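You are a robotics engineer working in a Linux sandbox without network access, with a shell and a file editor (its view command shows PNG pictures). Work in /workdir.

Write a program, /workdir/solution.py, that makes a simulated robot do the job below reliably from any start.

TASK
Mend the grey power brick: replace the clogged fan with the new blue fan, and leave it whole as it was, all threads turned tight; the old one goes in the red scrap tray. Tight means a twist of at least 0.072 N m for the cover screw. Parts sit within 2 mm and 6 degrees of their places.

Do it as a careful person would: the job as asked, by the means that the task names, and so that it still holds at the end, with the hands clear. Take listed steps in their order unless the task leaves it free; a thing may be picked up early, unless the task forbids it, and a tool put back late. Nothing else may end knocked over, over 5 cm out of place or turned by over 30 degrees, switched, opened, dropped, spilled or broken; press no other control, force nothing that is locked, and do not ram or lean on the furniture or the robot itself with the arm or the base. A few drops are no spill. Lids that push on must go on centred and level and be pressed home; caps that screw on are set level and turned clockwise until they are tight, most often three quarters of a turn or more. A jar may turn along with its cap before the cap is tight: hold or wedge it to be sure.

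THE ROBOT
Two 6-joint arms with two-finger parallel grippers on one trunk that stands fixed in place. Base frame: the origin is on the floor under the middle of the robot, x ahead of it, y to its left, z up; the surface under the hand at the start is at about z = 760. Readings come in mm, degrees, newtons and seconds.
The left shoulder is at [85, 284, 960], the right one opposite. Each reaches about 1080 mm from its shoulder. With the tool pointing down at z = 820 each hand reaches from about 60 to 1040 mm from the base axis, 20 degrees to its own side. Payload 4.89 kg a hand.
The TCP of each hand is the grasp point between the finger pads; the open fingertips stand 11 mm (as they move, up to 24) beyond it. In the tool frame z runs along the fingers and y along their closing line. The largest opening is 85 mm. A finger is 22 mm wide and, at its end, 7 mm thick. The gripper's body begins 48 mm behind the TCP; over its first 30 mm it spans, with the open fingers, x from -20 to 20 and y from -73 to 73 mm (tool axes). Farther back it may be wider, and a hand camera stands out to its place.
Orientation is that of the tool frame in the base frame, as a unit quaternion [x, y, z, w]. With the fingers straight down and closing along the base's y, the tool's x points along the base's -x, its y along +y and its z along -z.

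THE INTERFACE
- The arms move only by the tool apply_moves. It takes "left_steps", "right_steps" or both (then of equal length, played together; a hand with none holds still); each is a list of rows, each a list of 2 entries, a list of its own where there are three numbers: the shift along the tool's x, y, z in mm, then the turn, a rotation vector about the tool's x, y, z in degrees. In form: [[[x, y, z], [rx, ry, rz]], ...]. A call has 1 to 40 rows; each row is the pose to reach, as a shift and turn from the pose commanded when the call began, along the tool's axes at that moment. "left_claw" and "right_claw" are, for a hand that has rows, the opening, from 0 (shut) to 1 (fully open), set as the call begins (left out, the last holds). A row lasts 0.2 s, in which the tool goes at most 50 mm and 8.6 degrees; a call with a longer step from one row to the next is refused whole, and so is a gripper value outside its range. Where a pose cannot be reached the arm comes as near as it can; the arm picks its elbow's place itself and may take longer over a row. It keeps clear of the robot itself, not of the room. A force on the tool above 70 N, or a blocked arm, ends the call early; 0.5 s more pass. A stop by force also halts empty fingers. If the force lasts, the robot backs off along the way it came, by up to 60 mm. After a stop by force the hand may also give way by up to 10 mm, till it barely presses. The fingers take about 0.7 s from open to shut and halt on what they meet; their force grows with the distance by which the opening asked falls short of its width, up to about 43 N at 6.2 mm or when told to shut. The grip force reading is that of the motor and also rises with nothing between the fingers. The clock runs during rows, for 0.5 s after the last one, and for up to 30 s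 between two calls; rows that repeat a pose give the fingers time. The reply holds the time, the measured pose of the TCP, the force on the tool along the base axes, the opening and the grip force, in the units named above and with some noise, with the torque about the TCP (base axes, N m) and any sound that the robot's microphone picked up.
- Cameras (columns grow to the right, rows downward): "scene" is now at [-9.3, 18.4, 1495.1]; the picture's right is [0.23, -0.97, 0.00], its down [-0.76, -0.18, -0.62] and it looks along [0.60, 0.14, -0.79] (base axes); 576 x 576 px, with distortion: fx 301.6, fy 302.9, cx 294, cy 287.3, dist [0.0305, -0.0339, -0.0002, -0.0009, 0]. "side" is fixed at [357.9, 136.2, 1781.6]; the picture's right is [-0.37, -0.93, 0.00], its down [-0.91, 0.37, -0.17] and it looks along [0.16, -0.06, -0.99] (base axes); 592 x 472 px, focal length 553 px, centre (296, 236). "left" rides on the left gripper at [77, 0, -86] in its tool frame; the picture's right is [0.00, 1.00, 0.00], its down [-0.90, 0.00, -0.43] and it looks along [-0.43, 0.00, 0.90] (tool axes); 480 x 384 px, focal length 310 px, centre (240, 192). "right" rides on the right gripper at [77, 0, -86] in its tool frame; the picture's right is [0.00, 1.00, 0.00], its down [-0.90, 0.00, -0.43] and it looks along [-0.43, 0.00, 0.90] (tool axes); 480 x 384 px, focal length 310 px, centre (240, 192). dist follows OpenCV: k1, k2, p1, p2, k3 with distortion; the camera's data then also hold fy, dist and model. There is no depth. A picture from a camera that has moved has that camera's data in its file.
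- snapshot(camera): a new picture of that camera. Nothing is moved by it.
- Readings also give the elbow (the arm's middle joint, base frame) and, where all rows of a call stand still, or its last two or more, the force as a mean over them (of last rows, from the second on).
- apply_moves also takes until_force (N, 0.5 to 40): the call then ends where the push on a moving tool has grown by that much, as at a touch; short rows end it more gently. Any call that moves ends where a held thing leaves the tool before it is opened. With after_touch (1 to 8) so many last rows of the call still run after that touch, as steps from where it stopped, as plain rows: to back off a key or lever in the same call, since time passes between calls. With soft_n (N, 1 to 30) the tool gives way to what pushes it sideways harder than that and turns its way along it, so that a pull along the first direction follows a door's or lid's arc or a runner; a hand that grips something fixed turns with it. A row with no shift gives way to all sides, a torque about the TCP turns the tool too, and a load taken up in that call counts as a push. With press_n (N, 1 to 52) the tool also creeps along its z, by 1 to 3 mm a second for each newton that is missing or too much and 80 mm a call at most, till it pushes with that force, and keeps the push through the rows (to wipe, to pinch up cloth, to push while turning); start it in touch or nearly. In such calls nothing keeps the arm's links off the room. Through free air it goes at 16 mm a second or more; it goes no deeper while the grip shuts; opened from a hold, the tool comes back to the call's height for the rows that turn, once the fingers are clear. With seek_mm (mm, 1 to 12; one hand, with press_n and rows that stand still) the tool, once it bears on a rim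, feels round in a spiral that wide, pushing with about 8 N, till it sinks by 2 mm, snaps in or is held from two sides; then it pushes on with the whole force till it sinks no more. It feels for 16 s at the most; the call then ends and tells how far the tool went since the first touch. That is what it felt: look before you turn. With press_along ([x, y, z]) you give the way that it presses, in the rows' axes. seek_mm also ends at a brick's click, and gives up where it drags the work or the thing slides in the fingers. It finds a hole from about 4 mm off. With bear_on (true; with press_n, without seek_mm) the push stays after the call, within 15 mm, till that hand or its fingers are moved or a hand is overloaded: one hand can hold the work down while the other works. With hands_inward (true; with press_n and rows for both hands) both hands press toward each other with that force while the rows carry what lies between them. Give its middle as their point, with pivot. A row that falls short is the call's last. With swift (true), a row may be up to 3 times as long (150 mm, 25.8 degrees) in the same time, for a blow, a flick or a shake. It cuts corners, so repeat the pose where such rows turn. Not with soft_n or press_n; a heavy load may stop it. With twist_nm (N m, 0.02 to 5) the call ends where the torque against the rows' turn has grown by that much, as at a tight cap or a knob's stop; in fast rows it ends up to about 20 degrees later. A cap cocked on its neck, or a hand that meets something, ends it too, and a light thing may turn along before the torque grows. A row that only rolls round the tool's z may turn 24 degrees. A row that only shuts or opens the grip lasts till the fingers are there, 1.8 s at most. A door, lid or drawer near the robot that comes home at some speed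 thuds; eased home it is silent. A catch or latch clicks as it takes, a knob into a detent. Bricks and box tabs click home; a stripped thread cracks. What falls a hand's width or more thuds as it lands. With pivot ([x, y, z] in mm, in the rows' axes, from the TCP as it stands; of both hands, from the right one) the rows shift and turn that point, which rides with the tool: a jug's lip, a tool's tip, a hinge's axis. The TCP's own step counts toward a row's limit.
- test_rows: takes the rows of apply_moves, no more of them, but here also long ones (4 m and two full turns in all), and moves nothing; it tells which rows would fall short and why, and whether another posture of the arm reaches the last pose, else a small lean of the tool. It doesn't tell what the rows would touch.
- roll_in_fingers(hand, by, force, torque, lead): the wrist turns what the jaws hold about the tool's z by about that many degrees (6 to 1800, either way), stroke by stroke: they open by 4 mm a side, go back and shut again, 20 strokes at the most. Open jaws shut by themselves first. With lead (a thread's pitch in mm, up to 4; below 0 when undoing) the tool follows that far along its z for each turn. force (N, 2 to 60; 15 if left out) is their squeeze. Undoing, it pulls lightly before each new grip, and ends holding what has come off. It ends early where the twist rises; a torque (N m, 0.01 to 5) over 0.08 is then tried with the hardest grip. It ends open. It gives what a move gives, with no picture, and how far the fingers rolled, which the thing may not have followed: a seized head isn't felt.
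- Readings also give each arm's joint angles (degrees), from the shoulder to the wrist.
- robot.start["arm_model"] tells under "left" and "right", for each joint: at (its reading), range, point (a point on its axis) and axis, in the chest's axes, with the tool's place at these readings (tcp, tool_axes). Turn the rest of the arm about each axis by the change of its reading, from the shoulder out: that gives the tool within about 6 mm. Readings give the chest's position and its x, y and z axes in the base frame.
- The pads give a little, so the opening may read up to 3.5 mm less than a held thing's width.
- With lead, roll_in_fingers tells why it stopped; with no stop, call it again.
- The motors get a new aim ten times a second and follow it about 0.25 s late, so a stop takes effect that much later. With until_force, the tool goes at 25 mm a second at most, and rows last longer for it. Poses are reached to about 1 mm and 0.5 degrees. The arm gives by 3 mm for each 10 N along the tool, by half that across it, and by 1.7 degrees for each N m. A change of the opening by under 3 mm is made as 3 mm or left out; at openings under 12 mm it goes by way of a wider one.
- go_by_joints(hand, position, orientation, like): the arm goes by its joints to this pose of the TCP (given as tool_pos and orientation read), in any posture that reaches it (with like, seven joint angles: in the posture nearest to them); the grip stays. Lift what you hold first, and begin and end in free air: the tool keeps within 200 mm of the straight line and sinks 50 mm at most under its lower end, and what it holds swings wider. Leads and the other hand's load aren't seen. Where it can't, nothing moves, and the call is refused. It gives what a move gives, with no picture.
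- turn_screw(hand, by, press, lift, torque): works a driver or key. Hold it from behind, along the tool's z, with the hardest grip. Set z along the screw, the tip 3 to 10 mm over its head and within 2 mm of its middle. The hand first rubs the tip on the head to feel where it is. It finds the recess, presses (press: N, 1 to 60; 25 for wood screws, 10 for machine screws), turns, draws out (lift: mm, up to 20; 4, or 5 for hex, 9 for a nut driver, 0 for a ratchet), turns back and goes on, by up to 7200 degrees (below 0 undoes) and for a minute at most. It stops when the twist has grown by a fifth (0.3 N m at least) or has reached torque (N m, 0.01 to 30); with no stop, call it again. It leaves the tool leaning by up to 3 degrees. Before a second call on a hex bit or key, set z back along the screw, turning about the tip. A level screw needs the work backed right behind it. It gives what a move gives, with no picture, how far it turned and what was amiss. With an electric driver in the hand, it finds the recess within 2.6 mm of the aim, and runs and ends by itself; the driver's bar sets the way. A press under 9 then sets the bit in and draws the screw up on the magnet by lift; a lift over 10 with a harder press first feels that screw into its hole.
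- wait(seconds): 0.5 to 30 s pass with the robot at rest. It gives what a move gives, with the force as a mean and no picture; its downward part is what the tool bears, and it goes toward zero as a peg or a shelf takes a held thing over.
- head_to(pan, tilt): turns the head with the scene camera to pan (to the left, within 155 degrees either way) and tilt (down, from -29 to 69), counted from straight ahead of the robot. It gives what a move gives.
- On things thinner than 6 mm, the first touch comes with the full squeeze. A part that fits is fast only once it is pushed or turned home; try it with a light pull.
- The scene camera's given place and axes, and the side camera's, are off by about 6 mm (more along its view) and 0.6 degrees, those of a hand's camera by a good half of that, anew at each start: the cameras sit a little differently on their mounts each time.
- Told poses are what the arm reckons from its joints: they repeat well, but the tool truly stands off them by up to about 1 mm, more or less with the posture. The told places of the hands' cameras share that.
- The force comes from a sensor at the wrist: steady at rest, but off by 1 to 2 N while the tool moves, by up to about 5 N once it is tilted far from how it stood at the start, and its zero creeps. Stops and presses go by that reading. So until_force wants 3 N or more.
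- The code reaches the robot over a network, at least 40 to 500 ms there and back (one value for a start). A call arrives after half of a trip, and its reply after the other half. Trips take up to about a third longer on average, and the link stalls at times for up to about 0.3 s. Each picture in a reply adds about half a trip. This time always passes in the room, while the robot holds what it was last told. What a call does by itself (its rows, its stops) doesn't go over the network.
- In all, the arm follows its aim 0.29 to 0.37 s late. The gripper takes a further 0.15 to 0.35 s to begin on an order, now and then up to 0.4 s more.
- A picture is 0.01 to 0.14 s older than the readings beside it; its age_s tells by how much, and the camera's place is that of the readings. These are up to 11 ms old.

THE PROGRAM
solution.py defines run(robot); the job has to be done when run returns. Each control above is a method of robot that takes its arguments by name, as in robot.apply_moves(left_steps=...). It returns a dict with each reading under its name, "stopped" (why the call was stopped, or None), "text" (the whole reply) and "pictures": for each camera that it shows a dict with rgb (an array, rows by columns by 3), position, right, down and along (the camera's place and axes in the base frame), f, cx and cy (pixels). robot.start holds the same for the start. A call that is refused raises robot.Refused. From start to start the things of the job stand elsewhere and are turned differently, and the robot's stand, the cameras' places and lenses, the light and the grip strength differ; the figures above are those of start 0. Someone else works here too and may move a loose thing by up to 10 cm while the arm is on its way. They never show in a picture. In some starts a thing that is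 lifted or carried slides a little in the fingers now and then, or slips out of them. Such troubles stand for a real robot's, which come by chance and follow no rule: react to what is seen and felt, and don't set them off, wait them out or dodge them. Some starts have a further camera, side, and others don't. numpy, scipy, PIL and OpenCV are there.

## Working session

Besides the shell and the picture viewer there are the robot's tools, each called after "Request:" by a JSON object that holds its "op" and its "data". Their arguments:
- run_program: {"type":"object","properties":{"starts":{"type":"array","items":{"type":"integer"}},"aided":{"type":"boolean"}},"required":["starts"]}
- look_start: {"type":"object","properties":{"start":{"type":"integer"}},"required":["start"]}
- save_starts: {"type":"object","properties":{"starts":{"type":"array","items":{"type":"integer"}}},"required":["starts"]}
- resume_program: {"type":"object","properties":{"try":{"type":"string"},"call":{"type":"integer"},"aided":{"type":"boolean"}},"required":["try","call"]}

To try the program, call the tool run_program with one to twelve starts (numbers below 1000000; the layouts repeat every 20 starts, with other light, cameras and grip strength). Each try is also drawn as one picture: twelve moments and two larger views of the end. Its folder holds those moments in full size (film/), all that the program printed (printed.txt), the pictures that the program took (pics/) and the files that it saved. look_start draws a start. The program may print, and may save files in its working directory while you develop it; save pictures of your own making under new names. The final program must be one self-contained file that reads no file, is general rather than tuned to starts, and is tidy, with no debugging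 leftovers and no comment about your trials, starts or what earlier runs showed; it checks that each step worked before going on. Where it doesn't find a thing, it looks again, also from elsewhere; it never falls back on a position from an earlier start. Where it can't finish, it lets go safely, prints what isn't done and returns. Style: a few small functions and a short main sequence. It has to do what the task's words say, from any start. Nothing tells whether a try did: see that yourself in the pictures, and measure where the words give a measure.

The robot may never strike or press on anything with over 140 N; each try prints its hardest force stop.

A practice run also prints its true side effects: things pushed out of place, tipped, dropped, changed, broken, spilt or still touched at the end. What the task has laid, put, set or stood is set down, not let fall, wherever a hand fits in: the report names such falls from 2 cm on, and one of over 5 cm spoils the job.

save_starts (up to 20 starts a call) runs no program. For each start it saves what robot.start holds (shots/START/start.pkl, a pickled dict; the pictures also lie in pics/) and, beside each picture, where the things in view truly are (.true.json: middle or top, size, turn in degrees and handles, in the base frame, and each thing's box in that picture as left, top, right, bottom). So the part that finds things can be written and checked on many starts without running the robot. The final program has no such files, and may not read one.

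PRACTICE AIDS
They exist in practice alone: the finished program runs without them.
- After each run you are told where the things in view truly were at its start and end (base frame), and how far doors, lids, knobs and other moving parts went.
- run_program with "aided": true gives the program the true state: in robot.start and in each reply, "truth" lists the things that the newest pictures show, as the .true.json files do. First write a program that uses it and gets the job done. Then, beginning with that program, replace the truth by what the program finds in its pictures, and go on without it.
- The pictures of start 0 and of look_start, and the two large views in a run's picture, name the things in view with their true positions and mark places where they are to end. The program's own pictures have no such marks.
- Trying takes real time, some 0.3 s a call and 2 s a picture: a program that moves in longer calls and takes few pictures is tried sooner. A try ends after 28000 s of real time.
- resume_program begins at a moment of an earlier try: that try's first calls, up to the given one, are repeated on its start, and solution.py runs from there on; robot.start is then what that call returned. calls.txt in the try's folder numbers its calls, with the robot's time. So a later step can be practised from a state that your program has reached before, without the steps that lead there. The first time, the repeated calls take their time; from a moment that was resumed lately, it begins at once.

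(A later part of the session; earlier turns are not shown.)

Request:
{"op": "run_program", "data": {"starts": [4157,5020,5041,5062,5083,5104,5125,5146,5167,5188,5209]}}

```text
start 4157: the program ran to its end; ended at 1328 s after 500 calls; force stops 0; side effects: none; picture: runs/071_start4157/film.png
truly, at the start (base frame, mm): grey power brick middle [885.0, 120.0, 777.0], turned -90.0 degrees; new blue fan middle [888.0, -78.0, 765.0], turned -66.0 degrees; brick cover middle [885.0, 120.0, 797.0], turned -90.0 degrees; cover screw middle [905.0, 196.0, 799.0], turned -90.0 degrees; scrap top [790.0, -194.0, 764.0], turned 65.0 degrees; red scrap tray middle [790.0, -194.0, 771.0], turned 65.0 degrees; cross screwdriver middle [782.0, 7.0, 775.0], turned -93.0 degrees
truly, at the end (base frame, mm): grey power brick middle [886.0, 119.0, 777.0], turned -89.0 degrees; new blue fan middle [886.0, 85.0, 795.0], turned -89.0 degrees; brick cover middle [886.0, 119.0, 797.0], turned -89.0 degrees; cover screw middle [865.0, 195.0, 799.0], turned 123.0 degrees; cover screw middle [905.0, 196.0, 799.0], turned 114.0 degrees; cover screw middle [867.0, 43.0, 799.0], turned 101.0 degrees; cover screw middle [907.0, 44.0, 799.0], turned 124.0 degrees; clogged fan middle [785.0, -192.0, 769.0], turned 157.0 degrees; scrap top [790.0, -194.0, 764.0], turned 65.0 degrees; cross screwdriver middle [782.0, 7.0, 775.0], turned -93.0 degrees; parts dish middle [1015.0, 260.0, 770.0], turned -90.0 degrees; laptop middle [1141.0, 111.0, 768.0], turned -138.0 degrees; laptop lid middle [1238.0, 3.0, 881.0], turned to 108.1 degrees (shut 0.0, open 125.0); red scrap tray middle [790.0, -194.0, 771.0], turned 65.0 degrees
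truly, parts that move: stapler arm turns from 0 (shut) to 9 (open) degrees: -0 at the start, -0 to -0 on the way, -0 at the end; laptop lid turns from 0 (shut) to 125 (open) degrees: 108.1 at the start, 108.1 to 108.1 on the way, 108.1 at the end; laptop power button slides from 0 (shut) to 2 (open) mm: -0 at the start, -0 to -0 on the way, -0 at the end

start 5020: the program ran to its end; ended at 916 s after 378 calls; force stops 0; side effects: none; picture: runs/071_start5020/film.png
truly, at the start (base frame, mm): grey power brick middle [759.0, 216.0, 777.0], turned -137.0 degrees; new blue fan middle [681.0, 106.0, 765.0], turned 23.0 degrees; brick cover middle [759.0, 216.0, 797.0], turned -137.0 degrees; cover screw middle [801.0, 282.0, 799.0], turned -137.0 degrees; cover screw middle [828.0, 253.0, 799.0], turned -137.0 degrees; cover screw middle [690.0, 178.0, 799.0], turned -137.0 degrees; cover screw middle [718.0, 149.0, 799.0], turned -137.0 degrees; scrap top [387.0, -52.0, 764.0], turned -138.0 degrees; laptop power button middle [726.0, -90.0, 769.0], slid to -0.0 (shut 0.0, open 2.0); red scrap tray middle [387.0, -52.0, 771.0], turned -138.0 degrees; cleaning cloth middle [553.0, -272.0, 761.0], its own corners [[540.0, -159.0, 761.0], [442.0, -281.0, 761.0], [563.0, -382.0, 761.0], [661.0, -259.0, 761.0]], 100% lying open; cross screwdriver middle [563.0, 175.0, 775.0], turned -149.0 degrees; laptop lid middle [878.0, -166.0, 881.0], turned to 108.1 degrees (shut 0.0, open 125.0); pen middle [647.0, -364.0, 765.0], turned -127.0 degrees; laptop middle [885.0, -21.0, 768.0], turned 177.0 degrees; stapler arm middle [749.0, -383.0, 801.0], turned to -0.0 degrees (shut 0.0, open 9.0)
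truly, at the end (base frame, mm): grey power brick middle [758.0, 216.0, 777.0], turned -139.0 degrees; new blue fan middle [732.0, 193.0, 795.0], turned -139.0 degrees; brick cover middle [758.0, 215.0, 797.0], turned -139.0 degrees; cover screw middle [802.0, 281.0, 799.0], turned 68.0 degrees; cover screw middle [828.0, 250.0, 799.0], turned 60.0 degrees; cover screw middle [687.0, 181.0, 799.0], turned 54.0 degrees; cover screw middle [714.0, 150.0, 799.0], turned 64.0 degrees; clogged fan middle [386.0, -51.0, 769.0], turned 134.0 degrees; scrap top [387.0, -52.0, 764.0], turned -138.0 degrees; parts dish middle [902.0, 173.0, 770.0], turned -135.0 degrees; cross screwdriver middle [563.0, 175.0, 775.0], turned -149.0 degrees; laptop middle [885.0, -21.0, 768.0], turned 177.0 degrees; base cover middle [1147.0, 241.0, 800.0], turned -138.0 degrees; kitchen scale tare button middle [438.0, -756.0, 719.0], slid to -0.0 (shut 0.0, open 2.0); power brick middle [1143.0, 237.0, 780.0], turned -138.0 degrees; yellow cloth middle [1014.0, 523.0, 774.0], its own corners [[1071.0, 565.0, 761.0], [989.0, 553.0, 761.0], [920.0, 435.0, 761.0], [1122.0, 513.0, 761.0]], 26% lying open
truly, parts that move: laptop power button slides from 0 (shut) to 2 (open) mm: -0 at the start, -0 to -0 on the way, -0 at the end; laptop lid turns from 0 (shut) to 125 (open) degrees: 108.1 at the start, 108.1 to 108.1 on the way, 108.1 at the end; stapler arm turns from 0 (shut) to 9 (open) degrees: -0 at the start, -0 to -0 on the way, -0 at the end; kitchen scale tare button slides from 0 (shut) to 2 (open) mm: -0 at the start, -0 to -0 on the way, -0 at the end; blower rotor turns from 0 (shut) to 360 (open) degrees: -0 at the start, -0 to -0 on the way, -0 at the end

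start 5041: the program ran to its end; ended at 934 s after 399 calls; force stops 0; side effects: none; picture: runs/071_start5041/film.png
truly, at the start (base frame, mm): grey power brick middle [602.0, -94.0, 777.0], turned -134.0 degrees; new blue fan middle [758.0, 174.0, 765.0], turned -151.0 degrees; brick cover middle [602.0, -94.0, 797.0], turned -134.0 degrees; cover screw middle [640.0, -26.0, 799.0], turned -134.0 degrees; cover screw middle [668.0, -53.0, 799.0], turned -134.0 degrees; cover screw middle [535.0, -136.0, 799.0], turned -134.0 degrees; cover screw middle [564.0, -163.0, 799.0], turned -134.0 degrees; scrap top [452.0, -90.0, 764.0], turned -112.0 degrees; cross screwdriver middle [574.0, 78.0, 775.0], turned -133.0 degrees; cleaning cloth middle [623.0, -343.0, 761.0], its own corners [[611.0, -229.0, 761.0], [513.0, -352.0, 761.0], [634.0, -452.0, 761.0], [732.0, -330.0, 761.0]], 100% lying open; pen middle [718.0, -435.0, 765.0], turned -127.0 degrees; stapler arm middle [820.0, -454.0, 801.0], turned to -0.0 degrees (shut 0.0, open 9.0); red scrap tray middle [452.0, -90.0, 771.0], turned -112.0 degrees; stapler middle [820.0, -452.0, 776.0], turned -123.0 degrees; laptop power button middle [796.0, -161.0, 769.0], slid to -0.0 (shut 0.0, open 2.0); laptop lid middle [948.0, -237.0, 881.0], turned to 108.1 degrees (shut 0.0, open 125.0)
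truly, at the end (base frame, mm): grey power brick middle [604.0, -96.0, 777.0], turned -135.0 degrees; new blue fan middle [579.0, -121.0, 795.0], turned -135.0 degrees; brick cover middle [604.0, -96.0, 797.0], turned -135.0 degrees; cover screw middle [643.0, -28.0, 799.0], turned 83.0 degrees; cover screw middle [671.0, -57.0, 799.0], turned 68.0 degrees; cover screw middle [536.0, -136.0, 799.0], turned 66.0 degrees; cover screw middle [564.0, -164.0, 799.0], turned 57.0 degrees; clogged fan middle [451.0, -89.0, 769.0], turned 158.0 degrees; scrap top [452.0, -90.0, 764.0], turned -112.0 degrees; cross screwdriver middle [574.0, 78.0, 775.0], turned -133.0 degrees; laptop power button middle [796.0, -161.0, 769.0], slid to -0.0 (shut 0.0, open 2.0); red scrap tray middle [452.0, -90.0, 771.0], turned -112.0 degrees; laptop lid middle [948.0, -237.0, 881.0], turned to 108.1 degrees (shut 0.0, open 125.0); laptop middle [956.0, -92.0, 768.0], turned 177.0 degrees; cleaning cloth middle [623.0, -343.0, 761.0], its own corners [[611.0, -229.0, 761.0], [513.0, -352.0, 761.0], [634.0, -452.0, 761.0], [732.0, -330.0, 761.0]], 100% lying open; parts dish middle [972.0, 103.0, 770.0], turned -135.0 degrees
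truly, parts that move: stapler arm turns from 0 (shut) to 9 (open) degrees: -0 at the start, -0 to -0 on the way, -0 at the end; laptop power button slides from 0 (shut) to 2 (open) mm: -0 at the start, -0 to -0 on the way, -0 at the end; laptop lid turns from 0 (shut) to 125 (open) degrees: 108.1 at the start, 108.1 to 108.1 on the way, 108.1 at the end

start 5062: the program ran to its end; ended at 920 s after 430 calls; force stops 0; side effects: none; picture: runs/071_start5062/film.png
truly, at the start (base frame, mm): grey power brick middle [867.0, 87.0, 777.0], turned -92.0 degrees; new blue fan middle [773.0, -10.0, 765.0], turned -68.0 degrees; brick cover middle [867.0, 87.0, 797.0], turned -92.0 degrees; cover screw middle [850.0, 164.0, 799.0], turned -92.0 degrees; cover screw middle [890.0, 163.0, 799.0], turned -92.0 degrees; cover screw middle [844.0, 12.0, 799.0], turned -92.0 degrees; cover screw middle [884.0, 11.0, 799.0], turned -92.0 degrees; scrap top [772.0, -166.0, 764.0], turned -103.0 degrees; cross screwdriver middle [761.0, 152.0, 775.0], turned -79.0 degrees; red scrap tray middle [772.0, -166.0, 771.0], turned -103.0 degrees
truly, at the end (base frame, mm): grey power brick middle [867.0, 87.0, 777.0], turned -92.0 degrees; new blue fan middle [866.0, 52.0, 795.0], turned -92.0 degrees; brick cover middle [867.0, 87.0, 797.0], turned -92.0 degrees; cover screw middle [850.0, 164.0, 799.0], turned 117.0 degrees; cover screw middle [890.0, 162.0, 799.0], turned 104.0 degrees; cover screw middle [845.0, 12.0, 799.0], turned 115.0 degrees; cover screw middle [885.0, 10.0, 799.0], turned 121.0 degrees; clogged fan middle [766.0, -168.0, 769.0], turned 169.0 degrees; scrap top [772.0, -166.0, 764.0], turned -103.0 degrees; cross screwdriver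 middle [761.0, 152.0, 775.0], turned -79.0 degrees; laptop power button middle [1077.0, 49.0, 769.0], slid to -0.0 (shut 0.0, open 2.0); red scrap tray middle [772.0, -166.0, 771.0], turned -103.0 degrees; parts dish middle [1015.0, 360.0, 770.0], turned -90.0 degrees; laptop middle [1141.0, 211.0, 768.0], turned -138.0 degrees; laptop lid middle [1238.0, 103.0, 881.0], turned to 108.1 degrees (shut 0.0, open 125.0)
truly, parts that move: laptop lid turns from 0 (shut) to 125 (open) degrees: 108.1 at the start, 108.1 to 108.1 on the way, 108.1 at the end; laptop power button slides from 0 (shut) to 2 (open) mm: -0 at the start, -0 to -0 on the way, -0 at the end; blower rotor turns from 0 (shut) to 360 (open) degrees: -0 at the start, -0 to -0 on the way, -0 at the end

start 5083: the program ran to its end; ended at 920 s after 378 calls; force stops 0; side effects: none; picture: runs/071_start5083/film.png
truly, at the start (base frame, mm): grey power brick middle [711.0, 136.0, 777.0], turned -106.0 degrees; new blue fan middle [575.0, -18.0, 765.0], turned -77.0 degrees; brick cover middle [711.0, 136.0, 797.0], turned -106.0 degrees; cover screw middle [714.0, 215.0, 799.0], turned -106.0 degrees; cover screw middle [752.0, 203.0, 799.0], turned -106.0 degrees; cover screw middle [671.0, 69.0, 799.0], turned -106.0 degrees; cover screw middle [709.0, 57.0, 799.0], turned -106.0 degrees; scrap top [406.0, -106.0, 764.0], turned 129.0 degrees; laptop power button middle [726.0, -161.0, 769.0], slid to -0.0 (shut 0.0, open 2.0); laptop lid middle [878.0, -237.0, 881.0], turned to 108.1 degrees (shut 0.0, open 125.0); cleaning cloth middle [553.0, -343.0, 761.0], its own corners [[540.0, -229.0, 761.0], [442.0, -352.0, 761.0], [563.0, -452.0, 761.0], [661.0, -330.0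, 761.0]], 100% lying open; pen middle [647.0, -435.0, 765.0], turned -127.0 degrees; stapler arm middle [749.0, -454.0, 801.0], turned to -0.0 degrees (shut 0.0, open 9.0); laptop middle [885.0, -92.0, 768.0], turned 177.0 degrees; red scrap tray middle [406.0, -106.0, 771.0], turned 129.0 degrees; stapler middle [750.0, -452.0, 776.0], turned -123.0 degrees
truly, at the end (base frame, mm): grey power brick middle [714.0, 138.0, 777.0], turned -108.0 degrees; new blue fan middle [703.0, 104.0, 795.0], turned -108.0 degrees; brick cover middle [714.0, 138.0, 797.0], turned -108.0 degrees; cover screw middle [718.0, 216.0, 799.0], turned 107.0 degrees; cover screw middle [756.0, 204.0, 799.0], turned 98.0 degrees; cover screw middle [672.0, 72.0, 799.0], turned 88.0 degrees; cover screw middle [710.0, 59.0, 799.0], turned 83.0 degrees; clogged fan middle [409.0, -108.0, 769.0], turned -140.0 degrees; scrap top [406.0, -106.0, 764.0], turned 129.0 degrees; parts dish middle [902.0, 103.0, 770.0], turned -135.0 degrees; cross screwdriver middle [518.0, 129.0, 775.0], turned -135.0 degrees; laptop middle [885.0, -92.0, 768.0], turned 177.0 degrees
truly, parts that move: laptop power button slides from 0 (shut) to 2 (open) mm: -0 at the start, -0 to -0 on the way, -0 at the end; laptop lid turns from 0 (shut) to 125 (open) degrees: 108.1 at the start, 108.1 to 108.1 on the way, 108.1 at the end; stapler arm turns from 0 (shut) to 9 (open) degrees: -0 at the start, -0 to -0 on the way, -0 at the end; blower rotor turns from 0 (shut) to 360 (open) degrees: -0 at the start, -0 to -0 on the way, -0 at the end

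start 5104: the program ran to its end; ended at 998 s after 426 calls; force stops 0; side effects: none; picture: runs/071_start5104/film.png
truly, at the start (base frame, mm): grey power brick middle [865.0, 138.0, 777.0], turned -101.0 degrees; new blue fan middle [851.0, -44.0, 765.0], turned 31.0 degrees; brick cover middle [865.0, 138.0, 797.0], turned -101.0 degrees; cover screw middle [871.0, 60.0, 799.0], turned -101.0 degrees; scrap top [793.0, -221.0, 764.0], turned -70.0 degrees; cross screwdriver middle [733.0, -28.0, 775.0], turned -96.0 degrees; yellow cloth middle [847.0, 586.0, 774.0], its own corners [[859.0, 657.0, 761.0], [808.0, 590.0, 761.0], [843.0, 458.0, 761.0], [931.0, 655.0, 761.0]], 26% lying open; red scrap tray middle [793.0, -221.0, 771.0], turned -70.0 degrees
truly, at the end (base frame, mm): grey power brick middle [866.0, 136.0, 777.0], turned -102.0 degrees; new blue fan middle [859.0, 101.0, 795.0], turned -102.0 degrees; brick cover middle [866.0, 135.0, 797.0], turned -102.0 degrees; cover screw middle [862.0, 214.0, 799.0], turned 91.0 degrees; cover screw middle [901.0, 206.0, 799.0], turned 102.0 degrees; cover screw middle [831.0, 65.0, 799.0], turned 100.0 degrees; cover screw middle [871.0, 57.0, 799.0], turned 100.0 degrees; clogged fan middle [788.0, -218.0, 769.0], turned -159.0 degrees; scrap top [793.0, -221.0, 764.0], turned -70.0 degrees; parts dish middle [1015.0, 260.0, 770.0], turned -90.0 degrees; cross screwdriver middle [733.0, -28.0, 775.0], turned -96.0 degrees; laptop middle [1141.0, 111.0, 768.0], turned -138.0 degrees; laptop power button middle [1077.0, -51.0, 769.0], slid to -0.0 (shut 0.0, open 2.0); laptop lid middle [1238.0, 3.0, 881.0], turned to 108.1 degrees (shut 0.0, open 125.0); base cover middle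 [1141.0, 481.0, 800.0], turned -94.0 degrees
truly, parts that move: laptop lid turns from 0 (shut) to 125 (open) degrees: 108.1 at the start, 108.1 to 108.1 on the way, 108.1 at the end; laptop power button slides from 0 (shut) to 2 (open) mm: -0 at the start, -0 to -0 on the way, -0 at the end; blower rotor turns from 0 (shut) to 360 (open) degrees: -0 at the start, -0 to -0 on the way, -0 at the end

start 5125: the program ran to its end; ended at 897 s after 380 calls; force stops 0; side effects: none; picture: runs/071_start5125/film.png
truly, at the start (base frame, mm): grey power brick middle [689.0, 75.0, 777.0], turned -146.0 degrees; new blue fan middle [450.0, 20.0, 765.0], turned -134.0 degrees; brick cover middle [689.0, 75.0, 797.0], turned -146.0 degrees; cover screw middle [741.0, 134.0, 799.0], turned -146.0 degrees; cover screw middle [763.0, 101.0, 799.0], turned -146.0 degrees; cover screw middle [615.0, 49.0, 799.0], turned -146.0 degrees; cover screw middle [637.0, 16.0, 799.0], turned -146.0 degrees; scrap top [395.0, -113.0, 764.0], turned -110.0 degrees; cross screwdriver middle [576.0, 91.0, 775.0], turned -138.0 degrees; cleaning cloth middle [552.0, -343.0, 761.0], its own corners [[540.0, -229.0, 761.0], [442.0, -352.0, 761.0], [563.0, -453.0, 761.0], [661.0, -330.0, 761.0]], 100% lying open; laptop power button middle [725.0, -161.0, 769.0], slid to -0.0 (shut 0.0, open 2.0); laptop lid middle [878.0, -237.0, 881.0], turned to 108.1 degrees (shut 0.0, open 125.0); red scrap tray middle [395.0, -113.0, 771.0], turned -110.0 degrees; pen middle [647.0, -435.0, 765.0], turned -127.0 degrees; stapler arm middle [749.0, -454.0, 801.0], turned to -0.0 degrees (shut 0.0, open 9.0); stapler middle [750.0, -453.0, 776.0], turned -123.0 degrees
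truly, at the end (base frame, mm): grey power brick middle [691.0, 76.0, 777.0], turned -147.0 degrees; new blue fan middle [662.0, 57.0, 795.0], turned -147.0 degrees; brick cover middle [691.0, 76.0, 797.0], turned -147.0 degrees; cover screw middle [744.0, 134.0, 799.0], turned 57.0 degrees; cover screw middle [766.0, 101.0, 799.0], turned 57.0 degrees; cover screw middle [617.0, 52.0, 799.0], turned 37.0 degrees; cover screw middle [638.0, 18.0, 799.0], turned 32.0 degrees; clogged fan middle [393.0, -110.0, 769.0], turned 162.0 degrees; scrap top [395.0, -113.0, 764.0], turned -110.0 degrees; parts dish middle [902.0, 103.0, 770.0], turned -135.0 degrees; cross screwdriver middle [576.0, 91.0, 775.0], turned -138.0 degrees; laptop middle [885.0, -92.0, 768.0], turned 177.0 degrees; laptop power button middle [725.0, -161.0, 769.0], slid to -0.0 (shut 0.0, open 2.0); laptop lid middle [878.0, -237.0, 881.0], turned to 108.1 degrees (shut 0.0, open 125.0); kitchen scale tare button middle [438.0, -827.0, 719.0], slid to -0.0 (shut 0.0, open 2.0)
truly, parts that move: laptop power button slides from 0 (shut) to 2 (open) mm: -0 at the start, -0 to -0 on the way, -0 at the end; laptop lid turns from 0 (shut) to 125 (open) degrees: 108.1 at the start, 108.1 to 108.1 on the way, 108.1 at the end; stapler arm turns from 0 (shut) to 9 (open) degrees: -0 at the start, -0 to -0 on the way, -0 at the end; blower rotor turns from 0 (shut) to 360 (open) degrees: -0 at the start, -0 to -0 on the way, -0 at the end; kitchen scale tare button slides from 0 (shut) to 2 (open) mm: -0 at the start, -0 to -0 on the way, -0 at the end

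start 5146: the program ran to its end; ended at 899 s after 384 calls; force stops 0; side effects: none; picture: runs/071_start5146/film.png
truly, at the start (base frame, mm): grey power brick middle [766.0, 213.0, 777.0], turned -135.0 degrees; new blue fan middle [562.0, 24.0, 765.0], turned 148.0 degrees; brick cover middle [766.0, 213.0, 797.0], turned -135.0 degrees; cover screw middle [806.0, 281.0, 799.0], turned -135.0 degrees; cover screw middle [698.0, 174.0, 799.0], turned -135.0 degrees; cover screw middle [726.0, 146.0, 799.0], turned -135.0 degrees; scrap top [444.0, -111.0, 764.0], turned -101.0 degrees; red scrap tray middle [444.0, -111.0, 771.0], turned -101.0 degrees; laptop power button middle [761.0, -126.0, 769.0], slid to -0.0 (shut 0.0, open 2.0); cleaning cloth middle [588.0, -308.0, 761.0], its own corners [[576.0, -194.0, 761.0], [477.0, -317.0, 761.0], [598.0, -417.0, 761.0], [697.0, -294.0, 761.0]], 100% lying open; cross screwdriver middle [593.0, 150.0, 775.0], turned -138.0 degrees; laptop lid middle [913.0, -202.0, 881.0], turned to 108.1 degrees (shut 0.0, open 125.0); pen middle [682.0, -399.0, 765.0], turned -127.0 degrees; yellow cloth middle [1049.0, 488.0, 774.0], its own corners [[1107.0, 529.0, 761.0], [1024.0, 518.0, 761.0], [955.0, 399.0, 761.0], [1157.0, 477.0, 761.0]], 26% lying open; parts dish middle [937.0, 138.0, 770.0], turned -135.0 degrees
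truly, at the end (base frame, mm): grey power brick middle [768.0, 212.0, 777.0], turned -135.0 degrees; new blue fan middle [744.0, 187.0, 795.0], turned -135.0 degrees; brick cover middle [768.0, 212.0, 797.0], turned -135.0 degrees; cover screw middle [807.0, 280.0, 799.0], turned 73.0 degrees; cover screw middle [836.0, 252.0, 799.0], turned 64.0 degrees; cover screw middle [700.0, 172.0, 799.0], turned 53.0 degrees; cover screw middle [729.0, 144.0, 799.0], turned 50.0 degrees; clogged fan middle [446.0, -111.0, 769.0], turned 168.0 degrees; scrap top [444.0, -111.0, 764.0], turned -101.0 degrees; parts dish middle [937.0, 138.0, 770.0], turned -135.0 degrees; cross screwdriver middle [593.0, 150.0, 775.0], turned -138.0 degrees; yellow cloth middle [1049.0, 488.0, 774.0], its own corners [[1107.0, 529.0, 761.0], [1024.0, 518.0, 761.0], [955.0, 399.0, 761.0], [1157.0, 477.0, 761.0]], 26% lying open; laptop middle [921.0, -56.0, 768.0], turned 177.0 degrees; base cover middle [1183.0, 206.0, 800.0], turned -138.0 degrees; kitchen scale tare button middle [473.0, -791.0, 719.0], slid to -0.0 (shut 0.0, open 2.0); power brick middle [1178.0, 202.0, 780.0], turned -138.0 degrees
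truly, parts that move: laptop power button slides from 0 (shut) to 2 (open) mm: -0 at the start, -0 to -0 on the way, -0 at the end; laptop lid turns from 0 (shut) to 125 (open) degrees: 108.1 at the start, 108.1 to 108.1 on the way, 108.1 at the end; kitchen scale tare button slides from 0 (shut) to 2 (open) mm: -0 at the start, -0 to -0 on the way, -0 at the end; blower rotor turns from 0 (shut) to 360 (open) degrees: -0 at the start, -0 to -0 on the way, -0 at the end

start 5167: the program ran to its end; ended at 858 s after 358 calls; force stops 0; side effects: none; picture: runs/071_start5167/film.png
truly, at the start (base frame, mm): grey power brick middle [705.0, 126.0, 777.0], turned -130.0 degrees; new blue fan middle [582.0, -4.0, 765.0], turned -5.0 degrees; brick cover middle [705.0, 126.0, 797.0], turned -130.0 degrees; cover screw middle [739.0, 197.0, 799.0], turned -130.0 degrees; cover screw middle [770.0, 172.0, 799.0], turned -130.0 degrees; cover screw middle [641.0, 81.0, 799.0], turned -130.0 degrees; cover screw middle [672.0, 55.0, 799.0], turned -130.0 degrees; scrap top [349.0, -82.0, 764.0], turned -137.0 degrees; laptop power button middle [726.0, -161.0, 769.0], slid to -0.0 (shut 0.0, open 2.0); red scrap tray middle [349.0, -82.0, 771.0], turned -137.0 degrees; cleaning cloth middle [553.0, -343.0, 761.0], its own corners [[540.0, -229.0, 761.0], [442.0, -352.0, 761.0], [563.0, -452.0, 761.0], [661.0, -330.0, 761.0]], 100% lying open; laptop lid middle [878.0, -237.0, 881.0], turned to 108.1 degrees (shut 0.0, open 125.0); cross screwdriver middle [577.0, 140.0, 775.0], turned -145.0 degrees; pen middle [647.0, -435.0, 765.0], turned -127.0 degrees; laptop middle [885.0, -92.0, 768.0], turned 177.0 degrees
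truly, at the end (base frame, mm): grey power brick middle [706.0, 124.0, 777.0], turned -131.0 degrees; new blue fan middle [683.0, 97.0, 795.0], turned -131.0 degrees; brick cover middle [706.0, 124.0, 797.0], turned -131.0 degrees; cover screw middle [741.0, 194.0, 799.0], turned 62.0 degrees; cover screw middle [771.0, 168.0, 799.0], turned 72.0 degrees; cover screw middle [641.0, 80.0, 799.0], turned 70.0 degrees; cover screw middle [671.0, 53.0, 799.0], turned 78.0 degrees; clogged fan middle [346.0, -80.0, 769.0], turned 135.0 degrees; scrap top [349.0, -82.0, 764.0], turned -137.0 degrees; parts dish middle [902.0, 103.0, 770.0], turned -135.0 degrees; cross screwdriver middle [577.0, 140.0, 775.0], turned -145.0 degrees; laptop middle [885.0, -92.0, 768.0], turned 177.0 degrees; laptop power button middle [726.0, -161.0, 769.0], slid to -0.0 (shut 0.0, open 2.0); kitchen scale tare button middle [438.0, -827.0, 719.0], slid to -0.0 (shut 0.0, open 2.0); base cover middle [1147.0, 170.0, 800.0], turned -138.0 degrees
truly, parts that move: laptop power button slides from 0 (shut) to 2 (open) mm: -0 at the start, -0 to -0 on the way, -0 at the end; laptop lid turns from 0 (shut) to 125 (open) degrees: 108.1 at the start, 108.1 to 108.1 on the way, 108.1 at the end; kitchen scale tare button slides from 0 (shut) to 2 (open) mm: -0 at the start, -0 to -0 on the way, -0 at the end; stapler arm turns from 0 (shut) to 9 (open) degrees: -0 at the start, -0 to -0 on the way, -0 at the end

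start 5188: the program ran to its end; ended at 950 s after 377 calls; force stops 0; side effects: none; picture: runs/071_start5188/film.png
truly, at the start (base frame, mm): grey power brick middle [697.0, 204.0, 777.0], turned -155.0 degrees; new blue fan middle [558.0, 110.0, 765.0], turned -110.0 degrees; brick cover middle [697.0, 204.0, 797.0], turned -155.0 degrees; cover screw middle [757.0, 254.0, 799.0], turned -155.0 degrees; cover screw middle [774.0, 218.0, 799.0], turned -155.0 degrees; cover screw middle [620.0, 190.0, 799.0], turned -155.0 degrees; cover screw middle [637.0, 153.0, 799.0], turned -155.0 degrees; scrap top [459.0, 33.0, 764.0], turned -36.0 degrees; red scrap tray middle [459.0, 33.0, 771.0], turned -36.0 degrees; cleaning cloth middle [588.0, -237.0, 761.0], its own corners [[576.0, -123.0, 761.0], [477.0, -246.0, 761.0], [598.0, -346.0, 761.0], [697.0, -224.0, 761.0]], 100% lying open; cross screwdriver middle [548.0, 196.0, 775.0], turned -132.0 degrees; laptop power button middle [761.0, -55.0, 769.0], slid to -0.0 (shut 0.0, open 2.0); pen middle [682.0, -329.0, 765.0], turned -127.0 degrees; laptop lid middle [913.0, -131.0, 881.0], turned to 108.1 degrees (shut 0.0, open 125.0); stapler arm middle [784.0, -348.0, 801.0], turned to -0.0 degrees (shut 0.0, open 9.0); stapler middle [785.0, -346.0, 776.0], turned -123.0 degrees
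truly, at the end (base frame, mm): grey power brick middle [698.0, 202.0, 777.0], turned -156.0 degrees; new blue fan middle [666.0, 188.0, 795.0], turned -156.0 degrees; brick cover middle [698.0, 202.0, 797.0], turned -156.0 degrees; cover screw middle [759.0, 251.0, 799.0], turned 55.0 degrees; cover screw middle [776.0, 215.0, 799.0], turned 52.0 degrees; cover screw middle [620.0, 190.0, 799.0], turned 48.0 degrees; cover screw middle [637.0, 153.0, 799.0], turned 50.0 degrees; clogged fan middle [461.0, 31.0, 769.0], turned -124.0 degrees; scrap top [459.0, 33.0, 764.0], turned -36.0 degrees; parts dish middle [937.0, 209.0, 770.0], turned -135.0 degrees; cross screwdriver middle [548.0, 196.0, 775.0], turned -132.0 degrees; laptop middle [920.0, 14.0, 768.0], turned 177.0 degrees; laptop lid middle [913.0, -131.0, 881.0], turned to 108.1 degrees (shut 0.0, open 125.0); kitchen scale tare button middle [473.0, -720.0, 719.0], slid to -0.0 (shut 0.0, open 2.0)
truly, parts that move: laptop power button slides from 0 (shut) to 2 (open) mm: -0 at the start, -0 to -0 on the way, -0 at the end; laptop lid turns from 0 (shut) to 125 (open) degrees: 108.1 at the start, 108.1 to 108.1 on the way, 108.1 at the end; stapler arm turns from 0 (shut) to 9 (open) degrees: -0 at the start, -0 to -0 on the way, -0 at the end; kitchen scale tare button slides from 0 (shut) to 2 (open) mm: -0 at the start, -0 to -0 on the way, -0 at the end; blower rotor turns from 0 (shut) to 360 (open) degrees: -0 at the start, -0 to -0 on the way, -0 at the end

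start 5209: the program ran to its end; ended at 823 s after 358 calls; force stops 0; side effects: none; picture: runs/071_start5209/film.png
truly, at the start (base frame, mm): grey power brick middle [634.0, 10.0, 777.0], turned -141.0 degrees; new blue fan middle [456.0, -27.0, 765.0], turned -103.0 degrees; brick cover middle [634.0, 10.0, 797.0], turned -141.0 degrees; cover screw middle [681.0, 73.0, 799.0], turned -141.0 degrees; cover screw middle [706.0, 42.0, 799.0], turned -141.0 degrees; cover screw middle [562.0, -22.0, 799.0], turned -141.0 degrees; cover screw middle [588.0, -53.0, 799.0], turned -141.0 degrees; scrap top [404.0, -150.0, 764.0], turned -101.0 degrees; cleaning cloth middle [553.0, -343.0, 761.0], its own corners [[540.0, -229.0, 761.0], [442.0, -352.0, 761.0], [563.0, -452.0, 761.0], [661.0, -330.0, 761.0]], 100% lying open; laptop lid middle [878.0, -237.0, 881.0], turned to 108.1 degrees (shut 0.0, open 125.0); pen middle [647.0, -435.0, 765.0], turned -127.0 degrees; laptop power button middle [726.0, -161.0, 769.0], slid to -0.0 (shut 0.0, open 2.0); cross screwdriver middle [593.0, 139.0, 775.0], turned -104.0 degrees; stapler arm middle [749.0, -454.0, 801.0], turned to -0.0 degrees (shut 0.0, open 9.0); stapler middle [750.0, -452.0, 776.0], turned -123.0 degrees; red scrap tray middle [404.0, -150.0, 771.0], turned -101.0 degrees
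truly, at the end (base frame, mm): grey power brick middle [635.0, 10.0, 777.0], turned -142.0 degrees; new blue fan middle [607.0, -12.0, 795.0], turned -141.0 degrees; brick cover middle [635.0, 10.0, 797.0], turned -142.0 degrees; cover screw middle [682.0, 73.0, 799.0], turned 85.0 degrees; cover screw middle [707.0, 41.0, 799.0], turned 88.0 degrees; cover screw middle [563.0, -22.0, 799.0], turned 64.0 degrees; cover screw middle [588.0, -53.0, 799.0], turned 14.0 degrees; clogged fan middle [402.0, -152.0, 769.0], turned 169.0 degrees; scrap top [404.0, -150.0, 764.0], turned -101.0 degrees; laptop power button middle [726.0, -161.0, 769.0], slid to -0.0 (shut 0.0, open 2.0); cross screwdriver middle [593.0, 139.0, 775.0], turned -104.0 degrees; laptop lid middle [878.0, -237.0, 881.0], turned to 108.1 degrees (shut 0.0, open 125.0); laptop middle [885.0, -92.0, 768.0], turned 177.0 degrees; parts dish middle [902.0, 103.0, 770.0], turned -135.0 degrees; red scrap tray middle [404.0, -150.0, 771.0], turned -101.0 degrees; kitchen scale tare button middle [438.0, -827.0, 719.0], slid to -0.0 (shut 0.0, open 2.0)
truly, parts that move: laptop lid turns from 0 (shut) to 125 (open) degrees: 108.1 at the start, 108.1 to 108.1 on the way, 108.1 at the end; laptop power button slides from 0 (shut) to 2 (open) mm: -0 at the start, -0 to -0 on the way, -0 at the end; stapler arm turns from 0 (shut) to 9 (open) degrees: -0 at the start, -0 to -0 on the way, -0 at the end; kitchen scale tare button slides from 0 (shut) to 2 (open) mm: -0 at the start, -0 to -0 on the way, -0 at the end
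```

```bash
cd /workdir; md5sum solution.py dev/final_v3.py; wc -l solution.py; ls runs | grep '^071'; ls runs/071_start5209; grep -nE "open\(|pickle|np\.load|imread|imwrite|truth" solution.py; for d in runs/071_*; do echo "== $d"; cat $d/printed.txt | tail -5; done
```

```text
b2907705435cc8639000ea460797af2a  solution.py
b2907705435cc8639000ea460797af2a  dev/final_v3.py
1197 solution.py
071_start4157
071_start5020
071_start5041
071_start5062
071_start5083
071_start5104
071_start5125
071_start5146
071_start5167
071_start5188
071_start5209
calls.txt
film
film.png
pics
printed.txt
solution.py
511:    def open(self, opening):
580:            self.open(0)
1095:        hand.open(15)
== runs/071_start4157
== runs/071_start5020
== runs/071_start5041
== runs/071_start5062
== runs/071_start5083
== runs/071_start5104
== runs/071_start5125
== runs/071_start5146
== runs/071_start5167
== runs/071_start5188
== runs/071_start5209
```

```bash
cd /workdir; tail -40 runs/071_start5209/calls.txt | cut -c1-260
```

```text
319 714.4 s apply_moves
320 719.4 s apply_moves
321 721.2 s apply_moves
322 724.5 s apply_moves
323 724.7 s snapshot
324 726.2 s apply_moves
325 726.3 s snapshot
326 730.4 s apply_moves
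327 731.5 s apply_moves
328 734.3 s apply_moves
329 735.5 s apply_moves
330 740.0 s apply_moves
331 744.3 s apply_moves
332 749.7 s apply_moves
333 754.1 s apply_moves
334 758.9 s apply_moves
335 763.2 s apply_moves
336 768.8 s apply_moves
337 773.2 s apply_moves
338 782.0 s apply_moves
339 784.5 s apply_moves
340 786.7 s apply_moves
341 788.1 s apply_moves
342 790.3 s apply_moves
343 791.9 s apply_moves
344 796.0 s apply_moves
345 797.7 s apply_moves
346 801.7 s apply_moves
347 801.9 s snapshot
348 804.6 s apply_moves
349 807.8 s apply_moves
350 810.0 s apply_moves
351 810.9 s apply_moves
352 812.3 s apply_moves
353 815.1 s apply_moves
354 817.1 s apply_moves
355 819.5 s apply_moves
356 819.7 s snapshot
357 821.4 s apply_moves
358 822.7 s apply_moves
```

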